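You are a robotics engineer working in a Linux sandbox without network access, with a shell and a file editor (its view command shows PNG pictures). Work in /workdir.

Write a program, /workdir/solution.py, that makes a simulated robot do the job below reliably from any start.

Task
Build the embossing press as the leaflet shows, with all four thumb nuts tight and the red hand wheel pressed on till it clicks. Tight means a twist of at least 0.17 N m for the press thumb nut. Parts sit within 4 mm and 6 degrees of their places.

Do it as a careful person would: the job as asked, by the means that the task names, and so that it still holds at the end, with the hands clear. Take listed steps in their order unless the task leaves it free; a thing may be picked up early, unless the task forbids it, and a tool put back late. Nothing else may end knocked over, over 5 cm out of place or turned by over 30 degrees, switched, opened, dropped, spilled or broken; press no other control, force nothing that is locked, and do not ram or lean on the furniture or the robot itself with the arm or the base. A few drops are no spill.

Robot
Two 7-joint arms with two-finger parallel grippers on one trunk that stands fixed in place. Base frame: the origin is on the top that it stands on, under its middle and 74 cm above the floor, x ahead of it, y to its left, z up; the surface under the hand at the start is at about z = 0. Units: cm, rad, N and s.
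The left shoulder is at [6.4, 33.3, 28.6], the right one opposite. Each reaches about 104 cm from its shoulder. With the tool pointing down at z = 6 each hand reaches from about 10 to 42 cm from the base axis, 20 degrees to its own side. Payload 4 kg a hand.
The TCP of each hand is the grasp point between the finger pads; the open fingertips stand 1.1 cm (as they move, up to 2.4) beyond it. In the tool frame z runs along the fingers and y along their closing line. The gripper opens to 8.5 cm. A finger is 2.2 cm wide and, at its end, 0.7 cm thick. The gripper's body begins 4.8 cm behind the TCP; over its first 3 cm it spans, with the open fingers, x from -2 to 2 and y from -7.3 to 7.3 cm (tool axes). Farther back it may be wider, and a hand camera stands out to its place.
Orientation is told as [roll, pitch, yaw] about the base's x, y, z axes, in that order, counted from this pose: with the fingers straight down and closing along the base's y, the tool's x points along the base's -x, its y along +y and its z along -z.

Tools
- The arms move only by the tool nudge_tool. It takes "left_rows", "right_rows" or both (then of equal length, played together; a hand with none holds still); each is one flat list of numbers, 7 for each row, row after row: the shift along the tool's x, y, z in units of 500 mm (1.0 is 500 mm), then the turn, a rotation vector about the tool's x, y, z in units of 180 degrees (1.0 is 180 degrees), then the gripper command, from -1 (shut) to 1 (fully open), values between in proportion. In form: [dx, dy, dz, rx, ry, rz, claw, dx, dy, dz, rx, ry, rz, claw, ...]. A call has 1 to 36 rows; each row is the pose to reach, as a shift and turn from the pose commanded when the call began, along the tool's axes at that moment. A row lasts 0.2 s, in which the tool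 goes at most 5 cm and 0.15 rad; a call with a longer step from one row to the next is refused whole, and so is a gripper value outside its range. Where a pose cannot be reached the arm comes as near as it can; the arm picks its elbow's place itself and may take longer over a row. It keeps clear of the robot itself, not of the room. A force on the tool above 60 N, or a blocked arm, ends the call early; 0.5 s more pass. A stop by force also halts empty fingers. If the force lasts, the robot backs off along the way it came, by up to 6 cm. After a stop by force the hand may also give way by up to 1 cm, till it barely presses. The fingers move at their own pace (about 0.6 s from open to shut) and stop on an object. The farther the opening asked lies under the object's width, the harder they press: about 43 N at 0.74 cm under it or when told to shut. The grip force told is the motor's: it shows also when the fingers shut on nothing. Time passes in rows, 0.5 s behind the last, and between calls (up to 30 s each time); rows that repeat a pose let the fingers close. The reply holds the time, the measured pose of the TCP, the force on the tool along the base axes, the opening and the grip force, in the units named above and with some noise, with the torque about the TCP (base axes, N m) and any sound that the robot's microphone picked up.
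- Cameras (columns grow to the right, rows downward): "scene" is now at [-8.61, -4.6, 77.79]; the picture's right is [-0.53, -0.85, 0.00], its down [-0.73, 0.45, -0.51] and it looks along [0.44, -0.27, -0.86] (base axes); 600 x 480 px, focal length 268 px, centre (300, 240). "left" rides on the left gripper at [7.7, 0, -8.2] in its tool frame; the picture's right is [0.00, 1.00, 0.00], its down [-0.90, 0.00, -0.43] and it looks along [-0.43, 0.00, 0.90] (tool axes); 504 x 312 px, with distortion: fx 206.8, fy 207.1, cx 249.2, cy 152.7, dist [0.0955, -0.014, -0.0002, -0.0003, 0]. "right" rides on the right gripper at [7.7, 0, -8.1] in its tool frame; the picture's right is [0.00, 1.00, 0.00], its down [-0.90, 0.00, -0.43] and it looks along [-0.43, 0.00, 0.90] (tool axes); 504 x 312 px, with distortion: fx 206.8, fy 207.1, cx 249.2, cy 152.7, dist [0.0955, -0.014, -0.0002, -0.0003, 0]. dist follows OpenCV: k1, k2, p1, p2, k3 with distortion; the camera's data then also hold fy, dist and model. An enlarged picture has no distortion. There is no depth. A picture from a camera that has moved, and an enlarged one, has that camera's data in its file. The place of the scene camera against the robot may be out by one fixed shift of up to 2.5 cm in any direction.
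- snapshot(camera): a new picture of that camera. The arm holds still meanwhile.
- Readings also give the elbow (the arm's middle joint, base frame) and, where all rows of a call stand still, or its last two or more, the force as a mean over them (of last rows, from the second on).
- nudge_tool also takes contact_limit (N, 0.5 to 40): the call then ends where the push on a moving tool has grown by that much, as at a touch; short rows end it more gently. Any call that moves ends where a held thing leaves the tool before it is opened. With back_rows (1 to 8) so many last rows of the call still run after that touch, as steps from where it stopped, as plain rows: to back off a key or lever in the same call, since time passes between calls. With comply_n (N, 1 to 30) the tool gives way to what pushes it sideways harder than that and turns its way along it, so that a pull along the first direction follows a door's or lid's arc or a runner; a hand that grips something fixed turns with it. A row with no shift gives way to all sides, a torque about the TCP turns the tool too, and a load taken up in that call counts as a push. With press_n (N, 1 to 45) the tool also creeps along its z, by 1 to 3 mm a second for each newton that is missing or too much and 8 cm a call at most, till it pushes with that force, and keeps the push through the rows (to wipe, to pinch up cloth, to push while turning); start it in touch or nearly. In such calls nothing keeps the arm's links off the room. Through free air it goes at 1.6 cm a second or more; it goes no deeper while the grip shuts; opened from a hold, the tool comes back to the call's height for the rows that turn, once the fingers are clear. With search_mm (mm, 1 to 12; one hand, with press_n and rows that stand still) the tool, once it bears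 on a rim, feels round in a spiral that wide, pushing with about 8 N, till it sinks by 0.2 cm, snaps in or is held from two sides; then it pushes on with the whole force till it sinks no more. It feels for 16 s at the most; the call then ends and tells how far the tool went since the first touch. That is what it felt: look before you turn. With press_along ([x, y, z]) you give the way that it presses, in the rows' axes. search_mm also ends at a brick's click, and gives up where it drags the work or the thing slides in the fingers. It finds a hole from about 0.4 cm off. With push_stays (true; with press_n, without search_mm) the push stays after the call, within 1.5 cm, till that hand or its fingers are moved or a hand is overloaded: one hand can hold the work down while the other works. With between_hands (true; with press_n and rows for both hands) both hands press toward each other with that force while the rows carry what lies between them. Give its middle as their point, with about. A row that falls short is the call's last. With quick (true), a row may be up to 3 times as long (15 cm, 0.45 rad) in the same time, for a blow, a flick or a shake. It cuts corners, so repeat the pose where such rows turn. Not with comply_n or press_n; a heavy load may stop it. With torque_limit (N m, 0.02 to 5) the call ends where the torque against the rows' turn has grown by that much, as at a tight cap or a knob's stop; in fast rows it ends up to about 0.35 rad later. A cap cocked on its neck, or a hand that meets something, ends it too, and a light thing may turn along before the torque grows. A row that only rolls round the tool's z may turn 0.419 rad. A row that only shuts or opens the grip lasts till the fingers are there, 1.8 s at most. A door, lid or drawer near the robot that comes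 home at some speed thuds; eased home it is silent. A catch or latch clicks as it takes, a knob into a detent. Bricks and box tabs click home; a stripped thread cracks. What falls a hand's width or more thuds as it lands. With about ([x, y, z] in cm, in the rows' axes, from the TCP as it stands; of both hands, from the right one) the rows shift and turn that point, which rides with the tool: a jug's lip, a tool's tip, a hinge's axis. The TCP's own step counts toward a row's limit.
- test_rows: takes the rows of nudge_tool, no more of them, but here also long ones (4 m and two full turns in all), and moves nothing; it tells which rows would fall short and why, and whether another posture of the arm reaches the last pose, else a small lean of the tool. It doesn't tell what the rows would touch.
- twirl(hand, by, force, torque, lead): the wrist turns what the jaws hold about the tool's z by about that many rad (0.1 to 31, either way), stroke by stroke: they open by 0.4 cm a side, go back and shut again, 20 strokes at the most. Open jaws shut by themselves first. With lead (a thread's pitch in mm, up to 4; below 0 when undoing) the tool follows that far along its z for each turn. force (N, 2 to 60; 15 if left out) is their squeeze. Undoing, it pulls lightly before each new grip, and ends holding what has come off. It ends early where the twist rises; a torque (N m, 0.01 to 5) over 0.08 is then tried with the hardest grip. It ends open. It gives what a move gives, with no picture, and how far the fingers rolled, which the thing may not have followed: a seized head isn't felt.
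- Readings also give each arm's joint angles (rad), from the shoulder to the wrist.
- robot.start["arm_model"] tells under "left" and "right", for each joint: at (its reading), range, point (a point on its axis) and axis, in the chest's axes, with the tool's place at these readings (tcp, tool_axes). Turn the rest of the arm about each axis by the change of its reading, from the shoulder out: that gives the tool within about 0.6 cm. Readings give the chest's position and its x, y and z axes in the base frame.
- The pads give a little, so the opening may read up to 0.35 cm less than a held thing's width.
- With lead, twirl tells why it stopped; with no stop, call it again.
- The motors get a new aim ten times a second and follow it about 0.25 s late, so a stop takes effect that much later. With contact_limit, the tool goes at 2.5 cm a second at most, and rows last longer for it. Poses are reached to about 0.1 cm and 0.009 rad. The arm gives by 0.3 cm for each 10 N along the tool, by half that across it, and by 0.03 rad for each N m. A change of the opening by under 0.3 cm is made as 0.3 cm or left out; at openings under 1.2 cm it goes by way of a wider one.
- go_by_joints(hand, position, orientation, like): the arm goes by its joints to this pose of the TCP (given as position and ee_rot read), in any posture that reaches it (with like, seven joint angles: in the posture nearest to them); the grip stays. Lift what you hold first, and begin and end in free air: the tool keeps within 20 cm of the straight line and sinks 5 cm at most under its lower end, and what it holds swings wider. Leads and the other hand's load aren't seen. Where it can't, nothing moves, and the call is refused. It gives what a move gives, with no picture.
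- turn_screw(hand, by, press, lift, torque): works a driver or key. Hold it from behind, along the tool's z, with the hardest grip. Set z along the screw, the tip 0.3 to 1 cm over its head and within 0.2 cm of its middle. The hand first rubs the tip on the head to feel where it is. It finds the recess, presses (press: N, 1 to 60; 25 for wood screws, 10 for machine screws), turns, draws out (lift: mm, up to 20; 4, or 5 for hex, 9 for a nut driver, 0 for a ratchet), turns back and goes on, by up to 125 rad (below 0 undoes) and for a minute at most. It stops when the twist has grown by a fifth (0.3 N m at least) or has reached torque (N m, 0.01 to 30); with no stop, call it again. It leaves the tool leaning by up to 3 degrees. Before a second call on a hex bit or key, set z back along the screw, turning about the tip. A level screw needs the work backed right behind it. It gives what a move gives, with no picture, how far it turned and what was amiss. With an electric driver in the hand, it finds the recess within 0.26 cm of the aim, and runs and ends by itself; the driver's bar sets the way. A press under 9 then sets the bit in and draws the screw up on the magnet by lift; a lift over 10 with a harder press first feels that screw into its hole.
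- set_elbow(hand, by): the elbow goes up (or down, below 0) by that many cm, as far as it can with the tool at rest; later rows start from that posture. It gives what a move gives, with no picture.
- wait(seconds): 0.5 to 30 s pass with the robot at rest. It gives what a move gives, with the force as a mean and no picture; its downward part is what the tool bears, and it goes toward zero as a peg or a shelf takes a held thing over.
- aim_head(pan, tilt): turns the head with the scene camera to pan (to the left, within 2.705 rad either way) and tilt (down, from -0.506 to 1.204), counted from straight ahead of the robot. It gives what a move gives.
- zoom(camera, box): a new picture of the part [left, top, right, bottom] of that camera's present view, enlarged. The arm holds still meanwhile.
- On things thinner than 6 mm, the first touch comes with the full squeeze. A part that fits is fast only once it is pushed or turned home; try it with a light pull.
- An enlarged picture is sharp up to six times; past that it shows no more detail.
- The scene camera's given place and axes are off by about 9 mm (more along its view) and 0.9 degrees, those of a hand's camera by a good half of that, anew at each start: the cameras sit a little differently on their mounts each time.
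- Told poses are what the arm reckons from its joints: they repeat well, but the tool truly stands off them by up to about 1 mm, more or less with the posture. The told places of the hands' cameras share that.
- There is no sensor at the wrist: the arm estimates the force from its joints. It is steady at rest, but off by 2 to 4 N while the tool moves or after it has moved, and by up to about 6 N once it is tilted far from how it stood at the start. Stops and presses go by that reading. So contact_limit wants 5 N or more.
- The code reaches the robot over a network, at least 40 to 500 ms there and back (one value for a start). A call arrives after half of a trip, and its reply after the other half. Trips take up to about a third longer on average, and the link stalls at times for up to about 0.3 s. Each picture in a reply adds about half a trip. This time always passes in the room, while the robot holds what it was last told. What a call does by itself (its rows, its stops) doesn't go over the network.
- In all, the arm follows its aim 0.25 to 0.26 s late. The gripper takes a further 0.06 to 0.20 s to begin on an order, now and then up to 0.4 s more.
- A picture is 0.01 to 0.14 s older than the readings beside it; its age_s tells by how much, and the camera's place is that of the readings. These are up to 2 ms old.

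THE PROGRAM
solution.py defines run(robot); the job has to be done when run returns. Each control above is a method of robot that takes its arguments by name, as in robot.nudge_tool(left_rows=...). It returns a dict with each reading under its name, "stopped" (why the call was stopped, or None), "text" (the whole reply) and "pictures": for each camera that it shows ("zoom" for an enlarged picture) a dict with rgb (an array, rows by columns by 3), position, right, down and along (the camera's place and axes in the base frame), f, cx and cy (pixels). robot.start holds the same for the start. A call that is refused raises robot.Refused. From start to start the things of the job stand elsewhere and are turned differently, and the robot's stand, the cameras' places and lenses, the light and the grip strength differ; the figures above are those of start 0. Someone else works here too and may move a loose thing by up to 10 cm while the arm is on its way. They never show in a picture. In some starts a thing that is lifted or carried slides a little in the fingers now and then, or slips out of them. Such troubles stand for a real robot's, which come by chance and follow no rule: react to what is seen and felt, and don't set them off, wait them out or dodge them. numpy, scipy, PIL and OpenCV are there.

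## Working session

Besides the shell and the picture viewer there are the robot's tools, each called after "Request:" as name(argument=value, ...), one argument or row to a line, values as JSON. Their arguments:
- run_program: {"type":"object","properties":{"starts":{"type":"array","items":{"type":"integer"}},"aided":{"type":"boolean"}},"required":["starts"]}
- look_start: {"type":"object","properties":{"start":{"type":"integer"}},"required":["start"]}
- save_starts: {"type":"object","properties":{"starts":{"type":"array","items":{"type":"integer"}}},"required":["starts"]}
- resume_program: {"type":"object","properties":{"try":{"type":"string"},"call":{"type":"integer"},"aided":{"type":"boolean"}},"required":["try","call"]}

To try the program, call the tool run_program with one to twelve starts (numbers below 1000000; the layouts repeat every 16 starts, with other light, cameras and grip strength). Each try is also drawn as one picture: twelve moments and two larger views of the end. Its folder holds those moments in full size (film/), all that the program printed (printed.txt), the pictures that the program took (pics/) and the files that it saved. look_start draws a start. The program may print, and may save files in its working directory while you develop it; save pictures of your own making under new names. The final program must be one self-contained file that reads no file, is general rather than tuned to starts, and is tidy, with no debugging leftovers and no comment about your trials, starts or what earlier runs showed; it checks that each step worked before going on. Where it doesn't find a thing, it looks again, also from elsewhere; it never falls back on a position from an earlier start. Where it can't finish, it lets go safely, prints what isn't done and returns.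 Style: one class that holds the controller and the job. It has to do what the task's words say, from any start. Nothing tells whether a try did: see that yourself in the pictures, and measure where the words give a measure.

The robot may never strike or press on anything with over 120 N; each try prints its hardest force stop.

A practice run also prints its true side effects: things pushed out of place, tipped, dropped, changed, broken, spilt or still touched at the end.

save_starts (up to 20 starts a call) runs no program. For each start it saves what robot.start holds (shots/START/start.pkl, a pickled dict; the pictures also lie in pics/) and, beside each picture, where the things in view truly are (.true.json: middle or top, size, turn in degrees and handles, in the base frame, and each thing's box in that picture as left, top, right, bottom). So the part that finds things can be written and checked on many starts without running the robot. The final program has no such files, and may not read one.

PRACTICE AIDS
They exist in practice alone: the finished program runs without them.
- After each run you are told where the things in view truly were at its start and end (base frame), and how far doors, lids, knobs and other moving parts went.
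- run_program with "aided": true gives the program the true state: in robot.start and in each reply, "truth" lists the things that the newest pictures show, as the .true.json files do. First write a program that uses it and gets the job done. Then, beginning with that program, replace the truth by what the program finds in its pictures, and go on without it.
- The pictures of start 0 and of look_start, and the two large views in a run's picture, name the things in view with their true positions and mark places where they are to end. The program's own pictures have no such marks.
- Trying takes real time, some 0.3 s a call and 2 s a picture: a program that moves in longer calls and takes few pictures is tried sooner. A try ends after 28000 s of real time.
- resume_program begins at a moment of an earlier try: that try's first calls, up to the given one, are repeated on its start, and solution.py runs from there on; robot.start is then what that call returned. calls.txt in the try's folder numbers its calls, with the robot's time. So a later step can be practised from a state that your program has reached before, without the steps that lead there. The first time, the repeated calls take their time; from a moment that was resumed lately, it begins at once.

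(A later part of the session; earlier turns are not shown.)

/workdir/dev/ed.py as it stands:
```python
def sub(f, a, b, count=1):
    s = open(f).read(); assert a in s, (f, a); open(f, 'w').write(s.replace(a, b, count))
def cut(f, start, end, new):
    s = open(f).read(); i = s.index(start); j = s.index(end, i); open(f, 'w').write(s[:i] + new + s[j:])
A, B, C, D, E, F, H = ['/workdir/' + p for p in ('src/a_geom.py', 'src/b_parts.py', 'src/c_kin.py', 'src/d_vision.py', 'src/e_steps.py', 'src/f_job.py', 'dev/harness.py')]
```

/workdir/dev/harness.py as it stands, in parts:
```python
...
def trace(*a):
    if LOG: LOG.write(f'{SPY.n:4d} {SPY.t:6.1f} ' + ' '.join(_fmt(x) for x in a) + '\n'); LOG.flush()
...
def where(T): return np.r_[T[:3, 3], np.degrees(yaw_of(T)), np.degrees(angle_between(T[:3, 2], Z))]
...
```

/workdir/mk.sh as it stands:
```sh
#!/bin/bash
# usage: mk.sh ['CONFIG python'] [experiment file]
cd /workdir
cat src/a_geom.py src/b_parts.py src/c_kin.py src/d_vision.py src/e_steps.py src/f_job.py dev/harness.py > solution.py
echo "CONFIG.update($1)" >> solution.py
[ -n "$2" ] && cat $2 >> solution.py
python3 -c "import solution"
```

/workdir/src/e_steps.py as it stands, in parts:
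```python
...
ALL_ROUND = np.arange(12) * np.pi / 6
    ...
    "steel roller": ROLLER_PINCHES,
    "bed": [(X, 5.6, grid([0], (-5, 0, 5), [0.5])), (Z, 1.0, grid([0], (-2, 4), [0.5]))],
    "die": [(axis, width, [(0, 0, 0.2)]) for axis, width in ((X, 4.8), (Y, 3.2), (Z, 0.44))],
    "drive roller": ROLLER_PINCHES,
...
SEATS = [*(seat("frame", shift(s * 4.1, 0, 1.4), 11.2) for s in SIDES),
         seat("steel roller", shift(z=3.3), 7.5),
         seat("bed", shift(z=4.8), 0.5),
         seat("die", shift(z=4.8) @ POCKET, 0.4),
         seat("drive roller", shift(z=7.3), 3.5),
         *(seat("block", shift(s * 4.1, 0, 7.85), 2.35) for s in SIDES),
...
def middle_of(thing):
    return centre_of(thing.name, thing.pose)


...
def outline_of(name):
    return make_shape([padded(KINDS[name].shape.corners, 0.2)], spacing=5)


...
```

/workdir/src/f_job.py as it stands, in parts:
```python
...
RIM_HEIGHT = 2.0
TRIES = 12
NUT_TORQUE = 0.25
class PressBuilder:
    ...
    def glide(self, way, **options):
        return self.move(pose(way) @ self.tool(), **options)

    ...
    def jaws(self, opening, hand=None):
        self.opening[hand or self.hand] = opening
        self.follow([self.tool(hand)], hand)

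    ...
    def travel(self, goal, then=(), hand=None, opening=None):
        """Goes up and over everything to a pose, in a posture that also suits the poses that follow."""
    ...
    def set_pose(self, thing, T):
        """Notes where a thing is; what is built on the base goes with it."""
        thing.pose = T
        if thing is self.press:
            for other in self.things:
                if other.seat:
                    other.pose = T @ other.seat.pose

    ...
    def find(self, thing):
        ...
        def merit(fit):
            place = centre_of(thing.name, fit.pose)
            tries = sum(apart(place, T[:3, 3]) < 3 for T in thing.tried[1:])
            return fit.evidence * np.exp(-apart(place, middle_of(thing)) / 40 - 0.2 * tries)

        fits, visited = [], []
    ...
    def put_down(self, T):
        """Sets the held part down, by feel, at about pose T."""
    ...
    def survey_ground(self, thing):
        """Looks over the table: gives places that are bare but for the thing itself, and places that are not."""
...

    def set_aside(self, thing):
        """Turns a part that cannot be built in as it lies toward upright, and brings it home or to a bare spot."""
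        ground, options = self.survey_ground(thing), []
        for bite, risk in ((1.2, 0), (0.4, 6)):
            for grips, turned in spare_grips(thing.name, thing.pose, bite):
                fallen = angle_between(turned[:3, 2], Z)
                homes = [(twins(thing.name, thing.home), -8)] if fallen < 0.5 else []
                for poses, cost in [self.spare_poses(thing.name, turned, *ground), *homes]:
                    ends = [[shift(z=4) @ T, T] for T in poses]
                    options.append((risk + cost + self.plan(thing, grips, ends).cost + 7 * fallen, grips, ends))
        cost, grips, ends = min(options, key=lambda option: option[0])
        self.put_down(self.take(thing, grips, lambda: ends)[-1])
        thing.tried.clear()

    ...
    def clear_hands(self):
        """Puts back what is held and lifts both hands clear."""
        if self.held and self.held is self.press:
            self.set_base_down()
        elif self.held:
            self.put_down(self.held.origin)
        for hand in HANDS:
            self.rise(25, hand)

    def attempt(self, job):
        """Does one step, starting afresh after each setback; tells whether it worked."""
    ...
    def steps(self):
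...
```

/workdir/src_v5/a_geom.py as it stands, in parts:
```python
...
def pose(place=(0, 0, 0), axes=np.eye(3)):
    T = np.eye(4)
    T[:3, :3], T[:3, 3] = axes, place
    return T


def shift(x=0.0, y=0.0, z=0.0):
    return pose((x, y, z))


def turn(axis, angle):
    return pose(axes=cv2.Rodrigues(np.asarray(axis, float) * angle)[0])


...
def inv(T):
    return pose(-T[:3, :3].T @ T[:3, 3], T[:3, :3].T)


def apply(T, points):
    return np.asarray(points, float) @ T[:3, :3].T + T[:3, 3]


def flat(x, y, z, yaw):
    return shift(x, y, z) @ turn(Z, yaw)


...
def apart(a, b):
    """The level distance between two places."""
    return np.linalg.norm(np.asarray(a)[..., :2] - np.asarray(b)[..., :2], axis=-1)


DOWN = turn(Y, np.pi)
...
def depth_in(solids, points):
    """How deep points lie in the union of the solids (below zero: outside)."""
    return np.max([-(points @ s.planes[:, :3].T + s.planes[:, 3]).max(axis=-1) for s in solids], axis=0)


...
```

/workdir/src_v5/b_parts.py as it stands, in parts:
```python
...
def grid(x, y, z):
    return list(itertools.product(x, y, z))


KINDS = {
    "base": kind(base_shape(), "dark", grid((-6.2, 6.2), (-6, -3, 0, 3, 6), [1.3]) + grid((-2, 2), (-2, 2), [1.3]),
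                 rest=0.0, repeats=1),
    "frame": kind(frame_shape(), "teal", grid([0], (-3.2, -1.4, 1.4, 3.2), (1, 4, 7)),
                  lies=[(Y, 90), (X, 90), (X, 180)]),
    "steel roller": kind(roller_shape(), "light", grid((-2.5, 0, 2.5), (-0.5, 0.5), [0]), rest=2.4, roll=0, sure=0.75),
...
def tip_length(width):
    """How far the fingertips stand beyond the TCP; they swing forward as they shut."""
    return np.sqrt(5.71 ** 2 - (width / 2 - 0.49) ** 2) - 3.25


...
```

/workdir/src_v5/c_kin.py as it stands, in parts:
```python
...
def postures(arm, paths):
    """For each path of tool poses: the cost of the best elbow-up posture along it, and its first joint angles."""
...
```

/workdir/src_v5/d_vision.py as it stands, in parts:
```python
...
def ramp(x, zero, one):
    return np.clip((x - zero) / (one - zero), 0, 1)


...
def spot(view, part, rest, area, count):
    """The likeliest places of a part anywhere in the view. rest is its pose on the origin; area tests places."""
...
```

```bash
cd /workdir && awk '/=== 9 /,/=== 10 /' runs/030_start87/log.txt | grep -v track | cut -c1-140; cat > dev/p9.py <<'EOF'
from ed import *
sub(F, """            return fit.evidence * np.exp(-apart(place, middle_of(thing)) / 40 - 0.2 * tries)
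""", """            likely = max(np.exp(-apart(place, middle_of(thing)) / 40), ramp(fit.trust, 0.75, 0.95))
            return fit.evidence * likely * 0.8 ** tries
""")
sub(E, """    "bed": [(X, 5.6, grid([0], (-5, 0, 5), [0.5])), (Z, 1.0, grid([0], (-2, 4), [0.5]))],
""", """    "bed": [(X, 5.6, grid([0], (-6.5, -3, 0, 3, 6.5), [0.5])), (Y, 0.76, [(0, -7.12, 1.08)]),
            (Z, 1.0, grid([0], (-2, 4), [0.5]))],
""")
sub(F, """            self.put_down(self.held.origin)
        for hand""", """            self.put_down(self.held.origin)
        elif self.grips and not self.opening[self.hand]:
            self.jaws(self.grips.opening)
        for hand""")
sub(F, """    def set_aside(self, thing):
        \"\"\"Turns a part that cannot be built in as it lies toward upright, and brings it home or to a bare spot.\"\"\"
        ground, options = self.survey_ground(thing), []
""", """    def drag(self, thing, busy):
        \"\"\"Pulls a part that the jaws cannot get round toward open ground, with the fingertips on top of it.\"\"\"
        shape, tree = KINDS[thing.name].shape, KDTree(busy[:, :2])
        outline = apply(thing.pose, shape.points[::5])[:, :2]
        way = max((turn(Z, yaw)[:3, 0] * length for yaw in ALL_ROUND for length in (2, 4, 6)),
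                  key=lambda way: sum(tree.query(outline + s * way[:2])[0].clip(0, 2).mean() for s in (0.3, 0.6, 1)))
        line = middle_of(thing) + np.outer(np.arange(0, 6, 0.1), Z)
        top = line[np.argmax(depth_in(outline_of(thing.name).solids, apply(inv(thing.pose), line)) < 0)]
        holds = [flat(*top + (tip_length(0) + 1) * Z, yaw) @ DOWN for yaw in ALL_ROUND]
        hold = holds[postures(self.arm, [[T, pose(way) @ T] for T in holds])[0].argmin()]
        thing.tried.append(hold)
        thing.lost = True
        self.travel(hold, [pose(way) @ hold], opening=0)
        if self.glide(-2 * Z, pace=0.15, contact_limit=6):
            self.glide(way, pace=0.3, press_n=8)
        self.glide(5 * Z)

    def set_aside(self, thing):
        \"\"\"Turns a part that cannot be built in as it lies toward upright, and brings it home or to a bare spot.\"\"\"
        ground, options = self.survey_ground(thing), []
        if len(thing.tried) % 5 == 4:
            return self.drag(thing, ground[1])
""")
EOF
PYTHONPATH=dev python3 dev/p9.py; ls runs/030_start84/state* | tail -12 | xargs -n1 basename | xargs; R=/workdir/runs; ./mk.sh "keep=True,no_twirl=True,more=0,resume=['$R/024_start70/state_0430.pkl','$R/024_start81/state_0135.pkl','$R/030_start84/state_0147.pkl','$R/024_start76/state_0098.pkl']"
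```

```text
 307  675.8 === 9 centre the bed cpu 97
 311  682.4   bed at [ 0.01 -0.38]
 311  682.4   plan bed 5.60 cost 1.73 hindrance 0.75
 314  692.1   recheck bed trust [0.93] score 0.82 [ 0.02 0.02 -0.01]
 327  712.9   bed at [ 0.01 -0. ]
 327  712.9 === 10 fit the block cpu 99
state_0132.pkl state_0147.pkl state_0171.pkl state_0186.pkl state_0204.pkl state_0222.pkl state_0240.pkl state_0258.pkl state_0276.pkl state_0294.pkl state_0312.pkl state_0330.pkl
```

Request:
resume_program(
  try="030_start84",
  call=147,
)

```text
start 84: the program ran to its end; ended at 1015 s after 238 calls; force stops 0; side effects: none; picture: runs/031_start84/film.png
truly, at the start (base frame, cm): embossing press base middle [43.8, 25.0, 6.3], turned 83.0 degrees; teal side frame middle [12.5, 5.1, 5.0], turned 42.0 degrees; orange pressure block middle [20.5, 15.6, 1.7], turned 42.0 degrees; teal side frame middle [16.6, 8.7, 5.0], turned 42.0 degrees; orange pressure block middle [24.2, 11.5, 1.7], turned 42.0 degrees; steel roller middle [24.4, 3.0, 2.4], turned 57.0 degrees; black drive roller middle [29.4, -2.6, 2.4], turned -148.0 degrees; white press bed middle [61.3, 37.9, 1.9], turned 47.0 degrees; brass star die middle [70.3, 39.5, 1.6], turned 47.0 degrees; teal top plate middle [53.2, 49.8, 2.1], turned 47.0 degrees; press thumb nut middle [59.8, 59.1, 1.3], turned 47.0 degrees; press thumb nut middle [64.1, 55.2, 1.3], turned 47.0 degrees; press thumb nut middle [68.3, 51.2, 1.3], turned 47.0 degrees; press thumb nut middle [72.6, 47.3, 1.3], turned 47.0 degrees; red hand wheel middle [64.5, 45.8, 1.7], turned 47.0 degrees; roller handle middle [43.9, 56.6, 2.5], turned 45.0 degrees
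truly, at the end (base frame, cm): embossing press base middle [43.8, 25.2, 6.3], turned 83.0 degrees; teal side frame middle [44.3, 29.2, 5.8], turned 83.0 degrees; orange pressure block middle [20.5, 15.6, 1.7], turned 42.0 degrees; teal side frame middle [43.3, 21.1, 5.8], turned 83.0 degrees; orange pressure block middle [24.2, 11.5, 1.7], turned 42.0 degrees; steel roller middle [43.8, 25.1, 3.3], turned 173.0 degrees; black drive roller middle [29.4, -2.6, 2.4], turned -49.0 degrees; white press bed middle [43.9, 25.1, 5.3], turned 83.0 degrees; teal top plate middle [53.3, 49.8, 2.1], turned 47.0 degrees; press thumb nut middle [59.8, 59.1, 1.3], turned 47.0 degrees; press thumb nut middle [64.1, 55.2, 1.3], turned 47.0 degrees; press thumb nut middle [68.3, 51.3, 1.3], turned 47.0 degrees; press thumb nut middle [72.6, 47.3, 1.3], turned 47.0 degrees; red hand wheel middle [64.5, 45.8, 1.7], turned 47.0 degrees; press roller tray middle [23.7, 3.7, 0.9], turned 42.0 degrees; embossing press leaflet middle [23.5, 56.2, 13.3], turned 46.0 degrees
Setback: the fingers met something on the way to the bed.
Setback: the fingers met something on the way to the bed.
Setback: the fingers met something on the way to the bed.
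Setback: the fingers met something on the way to the bed.
Setback: the fingers met something on the way to the bed.
Setback: the fingers met something on the way to the bed.
Setback: the jaws missed the bed.
Setback: the fingers met something on the way to the bed.
The press is built.
```

```bash
cd /workdir && grep -E "found|take|put down|PRINT|set aside|#" runs/031_start84/log.txt | cut -c1-140; grep -E " plan " runs/031_start84/log.txt | awk '$1>190 && $1<225' | cut -c1-80 | head
```

```text
 163  389.3 found bed [54.81 32.49 0.  45.87 0. ]
 170  415.8 PRINT Setback: the fingers met something on the way to the bed.
 178  428.2 found bed [54.77 32.46 0.  45.87 0. ]
 185  456.0 PRINT Setback: the fingers met something on the way to the bed.
 193  469.2 found bed [54.76 32.46 0.  45.85 0. ]
 193  469.2 set aside bed [54.76 32.46 0.  45.85 0. ]
 203  506.1 PRINT Setback: the fingers met something on the way to the bed.
 211  519.1 found bed [54.76 32.44 0.  45.86 0. ]
 211  519.1 set aside bed [54.76 32.44 0.  45.86 0. ]
 228  568.5 found bed [51.99 34.88 0.  50.71 0. ]
 235  598.9 PRINT Setback: the fingers met something on the way to the bed.
 243  609.0 found bed [51.96 34.88 0.  50.81 0. ]
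 250  644.4 PRINT Setback: the fingers met something on the way to the bed.
 258  660.8 found bed [52.  34.83 0.  50.84 0. ]
 258  660.8 set aside bed [52.  34.83 0.  50.84 0. ]
 268  699.6 PRINT Setback: the fingers met something on the way to the bed.
 276  710.6 found bed [51.96 34.86 0.  50.78 0. ]
 276  710.6 set aside bed [51.96 34.86 0.  50.78 0. ]
 291  755.1 PRINT Setback: the jaws missed the bed.
 299  771.6 found bed [52.82 34.21 0.  50.47 0. ]
 299  771.6 set aside bed [52.82 34.21 0.  50.47 0. ]
 316  825.5 found bed [52.37 34.46 0.  52.04 0. ]
 316  825.5 set aside bed [52.37 34.46 0.  52.04 0. ]
 326  869.9 PRINT Setback: the fingers met something on the way to the bed.
 334  881.2 found bed [52.37 34.44 0.  52.07 0. ]
 334  881.2 set aside bed [52.37 34.44 0.  52.07 0. ]
 347  933.2 take bed 0.74 (0.76) lean 28.71 radial 51.37
 347  933.2 put down [61.21 37.89 1.4 47.51 0. ]
 360  956.5 found bed [61.19 37.98 1.42 47.43 0.29]
 370  992.9 take bed 5.62 (5.6) lean 0.24 radial 51.14
 385 1014.7 PRINT The press is built.
 193  469.2   plan bed 5.60 cost 11.47 hindrance 10
 211  519.1   plan bed 5.60 cost 11.47 hindrance 10
```

Request:
resume_program(
  try="024_start70",
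  call=430,
)

```text
start 70: the program ran to its end; ended at 1099 s after 57 calls; force stops 0; side effects: none; picture: runs/032_start70/film.png
truly, at the start (base frame, cm): embossing press base middle [27.0, -36.4, 6.3], turned -101.0 degrees; teal side frame middle [22.6, -73.3, 5.0], turned 93.0 degrees; orange pressure block middle [19.5, -60.5, 1.7], turned 93.0 degrees; teal side frame middle [22.4, -67.8, 5.0], turned 93.0 degrees; orange pressure block middle [25.0, -60.2, 1.7], turned 93.0 degrees; steel roller middle [31.8, -65.4, 2.4], turned 108.0 degrees; black drive roller middle [39.3, -65.0, 2.4], turned -97.0 degrees; white press bed middle [33.5, -19.2, 1.9], turned 96.0 degrees; brass star die middle [38.2, -11.4, 1.6], turned 96.0 degrees; teal top plate middle [19.2, -17.3, 2.1], turned 96.0 degrees; press thumb nut middle [16.6, -6.2, 1.3], turned 96.0 degrees; press thumb nut middle [22.4, -5.7, 1.3], turned 96.0 degrees; press thumb nut middle [28.1, -5.1, 1.3], turned 96.0 degrees; press thumb nut middle [33.9, -4.5, 1.3], turned 96.0 degrees; red hand wheel middle [29.7, -11.6, 1.7], turned 96.0 degrees; iron type holder middle [6.0, -64.0, 1.1], turned 90.0 degrees
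truly, at the end (base frame, cm): embossing press base middle [35.1, -40.3, 6.3], turned -102.0 degrees; teal side frame middle [34.1, -44.3, 5.8], turned 78.0 degrees; orange pressure block middle [19.5, -60.5, 1.7], turned 93.0 degrees; teal side frame middle [35.9, -36.2, 5.8], turned 78.0 degrees; orange pressure block middle [35.9, -36.3, 9.0], turned -102.0 degrees; steel roller middle [35.1, -40.3, 3.3], turned 168.0 degrees; black drive roller middle [34.8, -41.4, 7.3], turned -12.0 degrees; white press bed middle [35.1, -40.3, 5.3], turned -103.0 degrees; brass star die middle [30.1, -39.1, 5.5], turned 78.0 degrees; teal top plate middle [19.2, -17.3, 2.1], turned 96.0 degrees; press thumb nut middle [16.6, -6.2, 1.3], turned 96.0 degrees; press thumb nut middle [22.4, -5.7, 1.3], turned 96.0 degrees; press thumb nut middle [28.1, -5.1, 1.3], turned 96.0 degrees; press thumb nut middle [33.9, -4.5, 1.3], turned 96.0 degrees; red hand wheel middle [29.7, -11.6, 1.7], turned 96.0 degrees; press bed tray middle [28.3, -12.9, 0.8], turned 96.0 degrees
The press is built.
```

Request:
resume_program(
  try="024_start81",
  call=135,
)

```text
start 81: the program ran to its end; ended at 1938 s after 496 calls; force stops 0; side effects: none; picture: runs/033_start81/film.png
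truly, at the start (base frame, cm): embossing press base middle [24.5, -36.4, 6.3], turned 22.0 degrees; teal side frame middle [21.7, -72.8, 5.0], turned 91.0 degrees; orange pressure block middle [18.9, -59.8, 1.7], turned 91.0 degrees; teal side frame middle [21.6, -67.3, 5.0], turned 91.0 degrees; orange pressure block middle [24.4, -59.7, 1.7], turned 91.0 degrees; steel roller middle [31.0, -65.1, 2.4], turned 107.0 degrees; black drive roller middle [38.5, -64.9, 2.4], turned -99.0 degrees; white press bed middle [28.9, -16.5, 1.9], turned 89.0 degrees; brass star die middle [34.5, -9.3, 1.6], turned 89.0 degrees; teal top plate middle [14.9, -13.0, 2.1], turned 89.0 degrees; press thumb nut middle [13.6, -1.7, 1.3], turned 89.0 degrees; press thumb nut middle [19.4, -1.8, 1.3], turned 89.0 degrees; press thumb nut middle [25.2, -1.9, 1.3], turned 89.0 degrees; press thumb nut middle [31.0, -1.9, 1.3], turned 89.0 degrees; red hand wheel middle [26.0, -8.5, 1.7], turned 89.0 degrees; press roller tray middle [30.0, -65.1, 0.9], turned 91.0 degrees
truly, at the end (base frame, cm): embossing press base middle [35.5, -39.4, 6.3], turned -103.0 degrees; teal side frame middle [34.6, -43.5, 5.8], turned 78.0 degrees; teal side frame middle [36.3, -35.5, 5.8], turned 78.0 degrees; steel roller middle [35.5, -39.5, 3.3], turned 168.0 degrees; black drive roller middle [38.5, -64.9, 2.4], turned -178.0 degrees; white press bed middle [28.9, -16.5, 1.9], turned 89.0 degrees; brass star die middle [34.5, -9.3, 1.6], turned 89.0 degrees; teal top plate middle [14.9, -13.0, 2.1], turned 89.0 degrees; press thumb nut middle [13.6, -1.7, 1.3], turned 89.0 degrees; press thumb nut middle [19.4, -1.8, 1.3], turned 89.0 degrees; press thumb nut middle [25.2, -1.9, 1.3], turned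 89.0 degrees; press thumb nut middle [31.0, -1.9, 1.3], turned 89.0 degrees; red hand wheel middle [26.0, -8.5, 1.7], turned 89.0 degrees; press roller tray middle [30.0, -65.1, 0.9], turned 91.0 degrees; press bed tray middle [24.5, -9.7, 0.8], turned 89.0 degrees
Setback: the fingers met something on the way to the steel roller.
Setback: the hand met something.
Setback: the hand met something.
Setback: the hand met something.
Setback: the fingers met something on the way to the steel roller.
Setback: the fingers met something on the way to the steel roller.
Setback: the hand met something.
Setback: the fingers met something on the way to the steel roller.
Setback: the fingers met something on the way to the steel roller.
The press is built.
```

Request:
resume_program(
  try="024_start76",
  call=98,
)

```text
start 76: the program ran to its end; ended at 473 s after 92 calls; force stops 0; side effects: none; picture: runs/034_start76/film.png
truly, at the start (base frame, cm): embossing press base middle [24.7, -39.9, 6.3], turned 32.0 degrees; teal side frame middle [19.7, -73.7, 5.0], turned 88.0 degrees; orange pressure block middle [17.6, -60.6, 1.7], turned 88.0 degrees; teal side frame middle [19.9, -68.2, 5.0], turned 88.0 degrees; orange pressure block middle [23.1, -60.8, 1.7], turned 88.0 degrees; steel roller middle [29.4, -66.5, 2.4], turned 104.0 degrees; black drive roller middle [36.9, -66.6, 2.4], turned -101.0 degrees; white press bed middle [31.1, -20.7, 1.9], turned 83.0 degrees; brass star die middle [37.5, -14.2, 1.6], turned 83.0 degrees; teal top plate middle [17.6, -15.7, 2.1], turned 83.0 degrees; press thumb nut middle [17.6, -4.3, 1.3], turned 83.0 degrees; press thumb nut middle [23.3, -5.0, 1.3], turned 83.0 degrees; press thumb nut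 middle [29.1, -5.8, 1.3], turned 83.0 degrees; press thumb nut middle [34.8, -6.5, 1.3], turned 83.0 degrees; red hand wheel middle [29.1, -12.4, 1.7], turned 83.0 degrees; press roller tray middle [28.4, -66.4, 0.9], turned 88.0 degrees
truly, at the end (base frame, cm): embossing press base middle [34.5, -42.2, 6.3], turned -107.0 degrees; teal side frame middle [19.7, -73.7, 5.0], turned 88.0 degrees; teal side frame middle [35.7, -38.2, 5.8], turned -107.0 degrees; orange pressure block middle [23.1, -60.8, 1.7], turned 88.0 degrees; black drive roller middle [36.9, -66.6, 2.4], turned -151.0 degrees; white press bed middle [31.1, -20.7, 1.9], turned 83.0 degrees; brass star die middle [37.5, -14.2, 1.6], turned 83.0 degrees; teal top plate middle [17.6, -15.7, 2.1], turned 83.0 degrees; press thumb nut middle [17.6, -4.3, 1.3], turned 83.0 degrees; press thumb nut middle [23.3, -5.0, 1.3], turned 83.0 degrees; press thumb nut middle [29.1, -5.8, 1.3], turned 83.0 degrees; press thumb nut middle [34.8, -6.5, 1.3], turned 83.0 degrees; red hand wheel middle [29.1, -12.4, 1.7], turned 83.0 degrees; press bed tray middle [27.5, -13.4, 0.8], turned 83.0 degrees; press roller tray middle [28.4, -66.4, 0.9], turned 88.0 degrees
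The press is built.
```

```bash
cd /workdir && sed -i 's/^TRIES = 12/TRIES = 16/' src/f_job.py && cat > dev/x4.py <<'EOF'
def experiment(b):
    k_move = [4, 7, 10, 12, 14, 17][int(abs(b.state['pictures']['scene']['position'].sum()) * 1e4) % 6]
    for k, (title, job) in enumerate(list(b.steps())):
        if k == k_move:
            g = np.random.default_rng(k); a = g.uniform(0, 7)
            b.set_pose(b.press, shift(7 * np.cos(a), 7 * np.sin(a)) @ b.press.pose @ turn(Z, 0.25)); trace('FAKE MOVE', k, where(b.press.pose))
        if title == 'fit the wheel':
            global NUT_TORQUE
            NUT_TORQUE = 0.18; trace('RECHECK NUTS')
            for target in SEATS[-5:-1]: b.attempt(functools.partial(b.fit_nut, target))
        if not b.attempt(job): break
    b.attempt(b.clear_hands)
EOF
./mk.sh "keep=False" dev/x4.py
```

```text
(no output)
```

Request:
run_program(
  starts=[91,92,93,94,95,96],
)

```text
start 91: the program ran to its end; ended at 2045 s after 688 calls; force stops 0; side effects: none; picture: runs/035_start91/film.png
truly, at the start (base frame, cm): embossing press base middle [23.9, -36.4, 6.3], turned 126.0 degrees; teal side frame middle [21.1, -73.2, 5.0], turned 88.0 degrees; orange pressure block middle [19.1, -60.1, 1.7], turned 88.0 degrees; teal side frame middle [21.3, -67.7, 5.0], turned 88.0 degrees; orange pressure block middle [24.6, -60.3, 1.7], turned 88.0 degrees; steel roller middle [30.9, -66.1, 2.4], turned 104.0 degrees; black drive roller middle [38.4, -66.2, 2.4], turned -102.0 degrees; white press bed middle [31.3, -18.1, 1.9], turned 92.0 degrees; brass star die middle [36.6, -10.7, 1.6], turned 92.0 degrees; teal top plate middle [17.2, -15.2, 2.1], turned 92.0 degrees; press thumb nut middle [15.4,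 -4.0, 1.3], turned 92.0 degrees; press thumb nut middle [21.2, -3.8, 1.3], turned 92.0 degrees; press thumb nut middle [27.0, -3.6, 1.3], turned 92.0 degrees; press thumb nut middle [32.8, -3.5, 1.3], turned 92.0 degrees; red hand wheel middle [28.1, -10.2, 1.7], turned 92.0 degrees; press bed tray middle [26.6, -11.5, 0.8], turned 92.0 degrees
truly, at the end (base frame, cm): embossing press base middle [35.7, -36.0, 6.3], turned -96.0 degrees; teal side frame middle [35.2, -40.0, 5.8], turned 84.0 degrees; orange pressure block middle [35.2, -40.0, 9.0], turned 84.0 degrees; teal side frame middle [36.1, -31.9, 5.8], turned 84.0 degrees; steel roller middle [35.7, -35.9, 3.3], turned 174.0 degrees; white press bed middle [35.5, -35.9, 5.3], turned -96.0 degrees; brass star die middle [30.4, -35.4, 5.5], turned 84.0 degrees; teal top plate middle [35.7, -35.9, 11.6], turned 84.0 degrees; press thumb nut middle [38.7, -32.2, 11.6], turned -4.0 degrees; press thumb nut middle [32.7, -39.8, 11.6], turned -27.0 degrees; press thumb nut middle [37.8, -40.3, 11.6], turned 6.0 degrees; press thumb nut middle [33.5, -31.6, 11.6], turned 21.0 degrees; red hand wheel middle [34.9, -42.5, 7.3], turned 174.0 degrees; press roller tray middle [29.9, -66.0, 0.9], turned 88.0 degrees; press bed tray middle [26.6, -11.5, 0.8], turned 92.0 degrees; iron type holder middle [6.0, -64.0, 1.1], turned 90.0 degrees
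Setback: the top plate or the press was not seen.
Setback: the nut slipped out of the fingers.
Setback: the jaws missed the nut.

start 92: the program ran to its end; ended at 3070 s after 1080 calls; force stops 0; side effects: none; picture: runs/035_start92/film.png
truly, at the start (base frame, cm): embossing press base middle [24.7, -39.9, 6.3], turned 32.0 degrees; teal side frame middle [19.7, -73.7, 5.0], turned 88.0 degrees; orange pressure block middle [17.6, -60.6, 1.7], turned 88.0 degrees; teal side frame middle [19.9, -68.2, 5.0], turned 88.0 degrees; orange pressure block middle [23.1, -60.8, 1.7], turned 88.0 degrees; steel roller middle [29.4, -66.5, 2.4], turned 104.0 degrees; black drive roller middle [36.9, -66.6, 2.4], turned -101.0 degrees; white press bed middle [31.1, -20.7, 1.9], turned 83.0 degrees; brass star die middle [37.5, -14.2, 1.6], turned 83.0 degrees; teal top plate middle [17.6, -15.7, 2.1], turned 83.0 degrees; press thumb nut middle [17.6, -4.3, 1.3], turned 83.0 degrees; press thumb nut middle [23.3, -5.0, 1.3], turned 83.0 degrees; press thumb nut middle [29.1, -5.8, 1.3], turned 83.0 degrees; press thumb nut middle [34.8, -6.5, 1.3], turned 83.0 degrees; red hand wheel middle [29.1, -12.4, 1.7], turned 83.0 degrees; press bed tray middle [27.5, -13.4, 0.8], turned 83.0 degrees
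truly, at the end (base frame, cm): embossing press base middle [34.6, -41.6, 6.3], turned -107.0 degrees; teal side frame middle [33.4, -45.5, 5.8], turned 73.0 degrees; orange pressure block middle [33.4, -45.5, 9.0], turned 73.0 degrees; teal side frame middle [35.8, -37.7, 5.8], turned 73.0 degrees; steel roller middle [34.6, -41.5, 3.3], turned -17.0 degrees; white press bed middle [34.5, -41.6, 5.3], turned -107.0 degrees; brass star die middle [29.7, -40.1, 5.5], turned 73.0 degrees; teal top plate middle [34.6, -41.6, 11.6], turned 74.0 degrees; press thumb nut middle [38.3, -38.5, 11.6], turned -15.0 degrees; press thumb nut middle [30.9, -44.8, 11.6], turned -26.0 degrees; press thumb nut middle [35.9, -46.3, 11.6], turned -25.0 degrees; press thumb nut middle [33.3, -37.0, 11.6], turned 13.0 degrees; red hand wheel middle [32.6, -47.9, 7.3], turned 163.0 degrees; press roller tray middle [28.4, -66.4, 0.9], turned 88.0 degrees; press bed tray middle [27.5, -13.4, 0.8], turned 83.0 degrees; iron type holder middle [6.0, -64.0, 1.1], turned 90.0 degrees
Setback: the top plate or the press was not seen.
Setback: the base was not found.
Setback: the base was not found.
Setback: the base was not found.
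Setback: the base was not found.
Setback: the base was not found.
Setback: the base was not found.
Setback: the base was not found.
Setback: the base was not found.
Setback: the jaws missed the top plate.

start 93: the program ran to its end; ended at 1926 s after 596 calls; force stops 2, the hardest at 60 N; side effects: none; picture: runs/035_start93/film.png
truly, at the start (base frame, cm): embossing press base middle [24.3, -38.6, 6.3], turned -90.0 degrees; teal side frame middle [19.3, -71.3, 5.0], turned 83.0 degrees; orange pressure block middle [18.5, -58.1, 1.7], turned 83.0 degrees; teal side frame middle [20.0, -65.9, 5.0], turned 83.0 degrees; orange pressure block middle [23.9, -58.8, 1.7], turned 83.0 degrees; steel roller middle [29.7, -65.1, 2.4], turned 99.0 degrees; black drive roller middle [37.1, -65.9, 2.4], turned -107.0 degrees; white press bed middle [29.8, -19.4, 1.9], turned 76.0 degrees; brass star die middle [36.9, -13.7, 1.6], turned 76.0 degrees; teal top plate middle [17.0, -12.7, 2.1], turned 76.0 degrees; press thumb nut middle [18.4, -1.4, 1.3], turned 76.0 degrees; press thumb nut middle [24.0, -2.8, 1.3], turned 76.0 degrees; press thumb nut middle [29.6, -4.3, 1.3], turned 76.0 degrees; press thumb nut middle [35.2, -5.7, 1.3], turned 76.0 degrees; red hand wheel middle [28.9, -10.9, 1.7], turned 76.0 degrees; iron type holder middle [6.0, -64.0, 1.1], turned 90.0 degrees
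truly, at the end (base frame, cm): embossing press base middle [36.8, -37.9, 6.3], turned -98.0 degrees; teal side frame middle [36.1, -42.0, 5.8], turned 82.0 degrees; orange pressure block middle [36.2, -42.0, 9.0], turned 82.0 degrees; teal side frame middle [37.3, -33.8, 5.8], turned 82.0 degrees; steel roller middle [36.8, -37.8, 3.3], turned 172.0 degrees; white press bed middle [36.5, -37.8, 5.3], turned -98.0 degrees; brass star die middle [31.5, -37.1, 5.5], turned 82.0 degrees; teal top plate middle [36.8, -37.9, 11.6], turned 82.0 degrees; press thumb nut middle [39.9, -34.2, 11.6], turned -23.0 degrees; press thumb nut middle [33.6, -41.6, 11.6], turned -22.0 degrees; press thumb nut middle [38.8, -42.4, 11.6], turned -21.0 degrees; press thumb nut middle [34.8, -33.5, 11.6], turned -1.0 degrees; red hand wheel middle [35.8, -44.4, 7.3], turned 172.0 degrees; press roller tray middle [28.7, -64.9, 0.9], turned 83.0 degrees; press bed tray middle [27.1, -11.7, 0.8], turned 76.0 degrees; iron type holder middle [6.0, -64.0, 1.1], turned 90.0 degrees
Setback: the block or the press was not seen.
Setback: stopped in row 13 (right hand): the force on the tool passed its limit at 60 N (the readings are from after the stop); the commanded pose is now the measured one.
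Setback: stopped in row 4 (right hand): the force on the tool passed its limit at 60 N (the readings are from after the stop); the commanded pose is now the measured one.

start 94: the program ran to its end; ended at 2440 s after 1047 calls; force stops 0; side effects: none; picture: runs/035_start94/film.png
truly, at the start (base frame, cm): embossing press base middle [23.7, -31.1, 6.3], turned 165.0 degrees; teal side frame middle [25.9, -66.6, 5.0], turned 97.0 degrees; orange pressure block middle [21.9, -54.0, 1.7], turned 97.0 degrees; teal side frame middle [25.3, -61.1, 5.0], turned 97.0 degrees; orange pressure block middle [27.4, -53.3, 1.7], turned 97.0 degrees; steel roller middle [34.5, -58.0, 2.4], turned 112.0 degrees; black drive roller middle [41.9, -57.1, 2.4], turned -93.0 degrees; white press bed middle [39.8, -10.0, 1.9], turned 94.0 degrees; brass star die middle [44.7, -2.3, 1.6], turned 94.0 degrees; teal top plate middle [25.6, -7.7, 2.1], turned 94.0 degrees; press thumb nut middle [23.3, 3.5, 1.3], turned 94.0 degrees; press thumb nut middle [29.0, 3.9, 1.3], turned 94.0 degrees; press thumb nut middle [34.8, 4.3, 1.3], turned 94.0 degrees; press thumb nut middle [40.6, 4.7, 1.3], turned 94.0 degrees; red hand wheel middle [36.2, -2.2, 1.7], turned 94.0 degrees; press bed tray middle [34.8, -3.5, 0.8], turned 94.0 degrees
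truly, at the end (base frame, cm): embossing press base middle [35.7, -27.9, 6.3], turned -81.0 degrees; teal side frame middle [36.3, -31.9, 5.8], turned 99.0 degrees; teal side frame middle [35.0, -23.8, 5.8], turned 99.0 degrees; white press bed middle [35.6, -27.9, 5.3], turned -81.0 degrees; brass star die middle [30.6, -28.7, 5.5], turned 99.0 degrees; teal top plate middle [35.7, -27.8, 11.7], turned 99.0 degrees; press thumb nut middle [23.3, 3.5, 1.3], turned 94.0 degrees; press thumb nut middle [32.5, -24.2, 11.6], turned 25.0 degrees; press thumb nut middle [34.8, 4.3, 1.3], turned 94.0 degrees; press thumb nut middle [40.6, 4.8, 1.3], turned 97.0 degrees; red hand wheel middle [36.2, -2.2, 1.7], turned 94.0 degrees; press bed tray middle [34.8, -3.5, 0.8], turned 94.0 degrees; roller handle middle [11.0, -8.9, 2.5], turned 90.0 degrees
Setback: the jaws missed the block.
Setback: the nut or the press was not seen.
Setback: the base was not found.
Setback: the base was not found.
Setback: the base was not found.
Setback: the base was not found.
Setback: the base was not found.
Setback: the base was not found.
Setback: the base was not found.
Setback: the base was not found.
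Setback: the base was not found.
Setback: the base was not found.
Setback: the base was not found.
Setback: the base was not found.
Setback: the base was not found.
Setback: the base was not found.
Setback: the base was not found.

start 95: the program ran to its end; ended at 2149 s after 668 calls; force stops 5, the hardest at 86 N; side effects: none; picture: runs/035_start95/film.png
truly, at the start (base frame, cm): embossing press base middle [32.1, -32.0, 6.3], turned -154.0 degrees; teal side frame middle [24.7, -66.9, 5.0], turned 91.0 degrees; orange pressure block middle [22.1, -53.9, 1.7], turned 91.0 degrees; teal side frame middle [24.7, -61.4, 5.0], turned 91.0 degrees; orange pressure block middle [27.6, -53.8, 1.7], turned 91.0 degrees; steel roller middle [34.1, -59.2, 2.4], turned 106.0 degrees; black drive roller middle [41.6, -59.0, 2.4], turned -99.0 degrees; white press bed middle [37.3, -12.3, 1.9], turned 95.0 degrees; brass star die middle [42.1, -4.6, 1.6], turned 95.0 degrees; teal top plate middle [23.0, -10.3, 2.1], turned 95.0 degrees; press thumb nut middle [20.5, 0.8, 1.3], turned 95.0 degrees; press thumb nut middle [26.3, 1.3, 1.3], turned 95.0 degrees; press thumb nut middle [32.0, 1.9, 1.3], turned 95.0 degrees; press thumb nut middle [37.8, 2.4, 1.3], turned 95.0 degrees; red hand wheel middle [33.5, -4.6, 1.7], turned 95.0 degrees; press bed tray middle [32.2, -6.0, 0.8], turned 95.0 degrees
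truly, at the end (base frame, cm): embossing press base middle [36.6, -30.8, 6.3], turned -84.0 degrees; teal side frame middle [36.9, -34.9, 5.8], turned 96.0 degrees; orange pressure block middle [37.0, -34.9, 9.0], turned 96.0 degrees; teal side frame middle [36.1, -26.7, 5.8], turned 96.0 degrees; steel roller middle [36.5, -30.8, 3.3], turned 6.0 degrees; white press bed middle [36.5, -30.7, 5.3], turned -84.0 degrees; brass star die middle [31.4, -31.3, 5.5], turned 96.0 degrees; teal top plate middle [36.5, -30.7, 11.6], turned 96.0 degrees; press thumb nut middle [38.7, -26.4, 11.6], turned 11.0 degrees; press thumb nut middle [34.4, -35.1, 11.6], turned 11.0 degrees; press thumb nut middle [33.5, -27.0, 11.6], turned 22.0 degrees; press thumb nut middle [39.6, -34.6, 11.6], turned 13.0 degrees; red hand wheel middle [37.2, -37.4, 7.3], turned -174.0 degrees; press bed tray middle [32.2, -6.0, 0.8], turned 95.0 degrees; press roller tray middle [33.2, -59.3, 0.9], turned 91.0 degrees; roller handle middle [11.0, -8.9, 2.5], turned 90.0 degrees
Setback: the jaws missed the block.
Setback: the block or the press was not seen.
Setback: stopped in row 10 (right hand): the force on the tool passed its limit at 60 N (the readings are from after the stop); the commanded pose is now the measured one.
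Setback: stopped in row 4 (right hand): the force on the tool passed its limit at 86 N (the readings are from after the stop); the commanded pose is now the measured one.
Setback: stopped in row 3 (right hand): the force on the tool passed its limit at 66 N (the readings are from after the stop); the commanded pose is now the measured one.
Setback: stopped in row 3 (right hand): the force on the tool passed its limit at 60 N (the readings are from after the stop); the commanded pose is now the measured one.
Setback: stopped in row 3 (right hand): the force on the tool passed its limit at 60 N (the readings are from after the stop); the commanded pose is now the measured one.

start 96: the program ran to its end; ended at 1956 s after 621 calls; force stops 0; side effects: none; picture: runs/035_start96/film.png
truly, at the start (base frame, cm): embossing press base middle [24.4, -40.5, 6.3], turned 169.0 degrees; teal side frame middle [21.2, -74.0, 5.0], turned 95.0 degrees; orange pressure block middle [17.6, -61.3, 1.7], turned 95.0 degrees; teal side frame middle [20.7, -68.5, 5.0], turned 95.0 degrees; orange pressure block middle [23.1, -60.8, 1.7], turned 95.0 degrees; steel roller middle [30.0, -65.7, 2.4], turned 111.0 degrees; black drive roller middle [37.5, -65.0, 2.4], turned -95.0 degrees; white press bed middle [30.6, -17.4, 1.9], turned 81.0 degrees; brass star die middle [37.1, -11.0, 1.6], turned 81.0 degrees; teal top plate middle [17.3, -12.0, 2.1], turned 81.0 degrees; press thumb nut middle [17.5, -0.6, 1.3], turned 81.0 degrees; press thumb nut middle [23.2, -1.5, 1.3], turned 81.0 degrees; press thumb nut middle [29.0, -2.3, 1.3], turned 81.0 degrees; press thumb nut middle [34.7, -3.2, 1.3], turned 81.0 degrees; red hand wheel middle [28.8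, -9.0, 1.7], turned 81.0 degrees; press bed tray middle [27.2, -10.0, 0.8], turned 81.0 degrees
truly, at the end (base frame, cm): embossing press base middle [35.5, -40.6, 6.3], turned -105.0 degrees; teal side frame middle [34.5, -44.6, 5.8], turned 76.0 degrees; orange pressure block middle [34.5, -44.6, 9.0], turned 76.0 degrees; teal side frame middle [36.6, -36.7, 5.8], turned 75.0 degrees; steel roller middle [35.5, -40.8, 3.3], turned -14.0 degrees; white press bed middle [35.5, -40.6, 5.3], turned -105.0 degrees; brass star die middle [30.6, -39.3, 5.5], turned 75.0 degrees; teal top plate middle [35.4, -40.7, 11.6], turned 76.0 degrees; press thumb nut middle [39.0, -37.3, 11.6], turned -25.0 degrees; press thumb nut middle [31.9, -44.0, 11.6], turned -37.0 degrees; press thumb nut middle [37.0, -45.3, 11.6], turned -20.0 degrees; press thumb nut middle [34.0, -36.0, 11.6], turned 14.0 degrees; red hand wheel middle [33.9, -47.1, 7.3], turned 165.0 degrees; press roller tray middle [29.0, -65.8, 0.9], turned 95.0 degrees; press bed tray middle [27.2, -10.0, 0.8], turned 81.0 degrees; iron type holder middle [6.0, -64.0, 1.1], turned 90.0 degrees
Setback: the frame or the press was not seen.
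Setback: the die was not seen in its seat.
Setback: the jaws missed the die.
```

```bash
cd /workdir; awk '/RECHECK/,0' runs/035_start91/log.txt | grep twirl | cut -c1-330; grep -h twirl runs/035_start91/log.txt | head -3 | cut -c1-330; for s in 92 93 95 96; do awk '/RECHECK/,0' runs/035_start$s/log.txt | grep twirl | grep -o -E "rolled [^ ]+ rad|[0-9.]+ N m" | xargs; done; f() { awk '/FAKE/,0' runs/035_start$1/log.txt | grep -v -E "spare" | head -$2 | cut -c1-175; }; echo 92; f 92 24; echo 95; f 95 40
```

```text
 610 1880.9 # twirl | fingers rolled: 0.035 / strokes: 2 / stopped: the twist at the wrist rose to the torque asked for
 622 1903.8 # twirl | fingers rolled: 0.0 / strokes: 2 / stopped: the twist at the wrist rose to the torque asked for
 634 1928.1 # twirl | fingers rolled: 0.401 / strokes: 2 / stopped: the twist at the wrist rose to the torque asked for
 646 1950.3 # twirl | fingers rolled: 0.035 / strokes: 2 / stopped: the twist at the wrist rose to the torque asked for
 427  930.2 # twirl | fingers rolled: 17.977 / strokes: 6
 429  990.3 # twirl | fingers rolled: 13.439 / strokes: 5
 431 1038.5 # twirl | fingers rolled: 6.51 / strokes: 5 / stopped: the twist at the wrist rose to the torque asked for




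92
 282  590.6 FAKE MOVE 12 [ 33.24 -34.76  0.  -92.79  0. ]
 282  590.6 === 12 fit the top plate cpu 36
 286  600.8   recheck top plate trust [1.07 0.36] score 1.07 [ 0.05 0.05 -0. ]
 292  611.7 take top plate 0.99 (0.98) lean 34.72 radial 21.37
 295  619.6   track top plate trust 0.94 sup [0.8 0.8] [ 0.08 0.02 -0.02 -0.  -0.01 -0. ]
 295  619.6   track press trust 0.18 sup [0.22 0.25 0.19] [-0.37 -0.24 0.  -0.  0.  0.01]
 296  621.6 PRINT Setback: the top plate or the press was not seen.
 296  621.6 put down [ 17.58 -15.61  0.6  83.01  0. ]
 303  638.1 find base [ 33.24 -34.76  0.  -92.79  0. ]
 310  652.0   examine base [ 33.24 -34.76  0.  -92.79  0. ] -> [ 32.84 -36.83 -0.72 -99.73 19.12] trust 0.20 ev -1400
 326  692.8   examine base [ 34.57 -41.42  0.4 -107.1   0. ] -> [ 34.64 -41.66  0.01 -107.13  0.31] trust 0.63 ev 415
 333  711.5   examine base [ 34.56 -41.41  0.4  72.93  0. ] -> [ 34.55 -41.68  0.05 -107.08  0. ] trust 0.64 ev 468
 360  779.3 PRINT Setback: the base was not found.
 360  779.3 find base [ 33.24 -34.76  0.  -92.79  0. ]
 367  792.5   examine base [ 33.24 -34.76  0.  -92.79  0. ] -> [ 34.76 -40.51 -0.35 163.18  6.11] trust 0.29 ev -1121
 386  830.5   examine base [ 34.56 -41.76  0.4 -106.94  0. ] -> [ 34.56 -41.67  0.03 -107.12  0. ] trust 0.64 ev 451
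 392  849.1   examine base [ 34.58 -41.75  0.4  72.69  0. ] -> [ 34.53 -41.64  -0.02 -107.12  0. ] trust 0.60 ev 254
 417  911.5 PRINT Setback: the base was not found.
 417  911.5 find base [ 33.24 -34.76  0.  -92.79  0. ]
 424  924.6   examine base [ 33.24 -34.76  0.  -92.79  0. ] -> [ 34.73 -40.5  -0.56 162.79  5.77] trust 0.32 ev -967
 443  962.0   examine base [ 34.55 -41.72  0.4 -107.05  0. ] -> [ 34.56 -41.66  0.02 -107.06  0. ] trust 0.64 ev 466
 449  981.4   examine base [ 34.57 -41.71  0.4  72.61  0. ] -> [ 34.56 -41.65  -0.01 -107.09  0. ] trust 0.61 ev 314
 474 1048.9 PRINT Setback: the base was not found.
 474 1048.9 find base [ 33.24 -34.76  0.  -92.79  0. ]
95
 248  561.6 FAKE MOVE 10 [ 42.65 -29.31  0.  -73.62  0. ]
 248  561.6 === 10 fit the block cpu 57
 251  570.8   recheck block trust [0.9 0.38] score 0.90 [ 0.02 -0.08 0. ]
 259  585.1 PRINT Setback: the jaws missed the block.
 260  587.1 === 10 fit the block cpu 57
 260  587.1 find block [ 27.67 -53.84  0.6  91.27  0. ]
 266  596.4   examine block [ 27.67 -53.84  0.6  91.27  0. ] -> [ 22.62 -52.86  2.47 -88.18  1.74] trust 0.53 ev -23
 276  614.7   examine block [ 24.84 -61.23  0.4  91.08  0. ] -> [ 24.87 -61.11  0.61 90.15  0. ] trust 0.90 ev 371
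 276  614.7 found block [ 24.87 -61.11  0.6  90.15  0. ]
 280  636.6   recheck block trust [0.89 0.4 ] score 0.89 [-0.02 0.03 0. ]
 286  648.0 take block 2.07 (2.1) lean 11.52 radial 34.15
 289  656.0   track block trust 1.03 sup [0.88] [-0.05 0.01 -0.  0.  -0.  -0. ]
 289  656.0   track press trust 0.30 sup [0.13 0.16 0.32] [ 0.37 -1.96 -0.06 -0.  -0.  -0.12]
 290  658.0 PRINT Setback: the block or the press was not seen.
 290  658.0 put down [ 24.84 -61.13  0.6  90.39  0. ]
 292  662.5 # nudge_tool | stops so far: 1, the hardest at 60 N / row 10: the force on the tool passed its limit at 60 N (the readings are from after the stop)
 292  662.5 PRINT Setback: row 10: the force on the tool passed its limit at 60 N (the readings are from after the stop).
 292  662.5 put down [ 24.84 -61.13  0.6  90.39  0. ]
 293  664.3 # nudge_tool | stops so far: 1, the hardest at 60 N
 294  665.8 # nudge_tool | stops so far: 2, the hardest at 86 N / row 4: the force on the tool passed its limit at 86 N (the readings are from after the stop)
 294  665.8 PRINT Setback: row 4: the force on the tool passed its limit at 86 N (the readings are from after the stop).
 294  665.8 put down [ 24.84 -61.13  0.6  90.39  0. ]
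 295  667.4 # nudge_tool | stops so far: 2, the hardest at 86 N
 296  668.7 # nudge_tool | stops so far: 3, the hardest at 86 N / row 3: the force on the tool passed its limit at 66 N (the readings are from after the stop)
 296  668.7 PRINT Setback: row 3: the force on the tool passed its limit at 66 N (the readings are from after the stop).
 296  668.7 put down [ 24.84 -61.13  0.6  90.39  0. ]
 297  670.3 # nudge_tool | stops so far: 3, the hardest at 86 N
 298  671.8 # nudge_tool | stops so far: 4, the hardest at 86 N / row 3: the force on the tool passed its limit at 60 N (the readings are from after the stop)
 298  671.8 PRINT Setback: row 3: the force on the tool passed its limit at 60 N (the readings are from after the stop).
 298  671.8 put down [ 24.84 -61.13  0.6  90.39  0. ]
 299  673.5 # nudge_tool | stops so far: 4, the hardest at 86 N
 300  674.8 # nudge_tool | stops so far: 5, the hardest at 86 N / row 3: the force on the tool passed its limit at 60 N (the readings are from after the stop)
 300  674.8 PRINT Setback: row 3: the force on the tool passed its limit at 60 N (the readings are from after the stop).
 300  674.8 put down [ 24.84 -61.13  0.6  90.39  0. ]
 301  676.3 # nudge_tool | stops so far: 5, the hardest at 86 N
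 302  682.5 # nudge_tool | stops so far: 5, the hardest at 86 N
 303  686.5 # nudge_tool | stops so far: 5, the hardest at 86 N
 304  687.7 # nudge_tool | stops so far: 5, the hardest at 86 N
 305  689.0 # nudge_tool | stops so far: 5, the hardest at 86 N
 306  690.7 # nudge_tool | stops so far: 5, the hardest at 86 N
```

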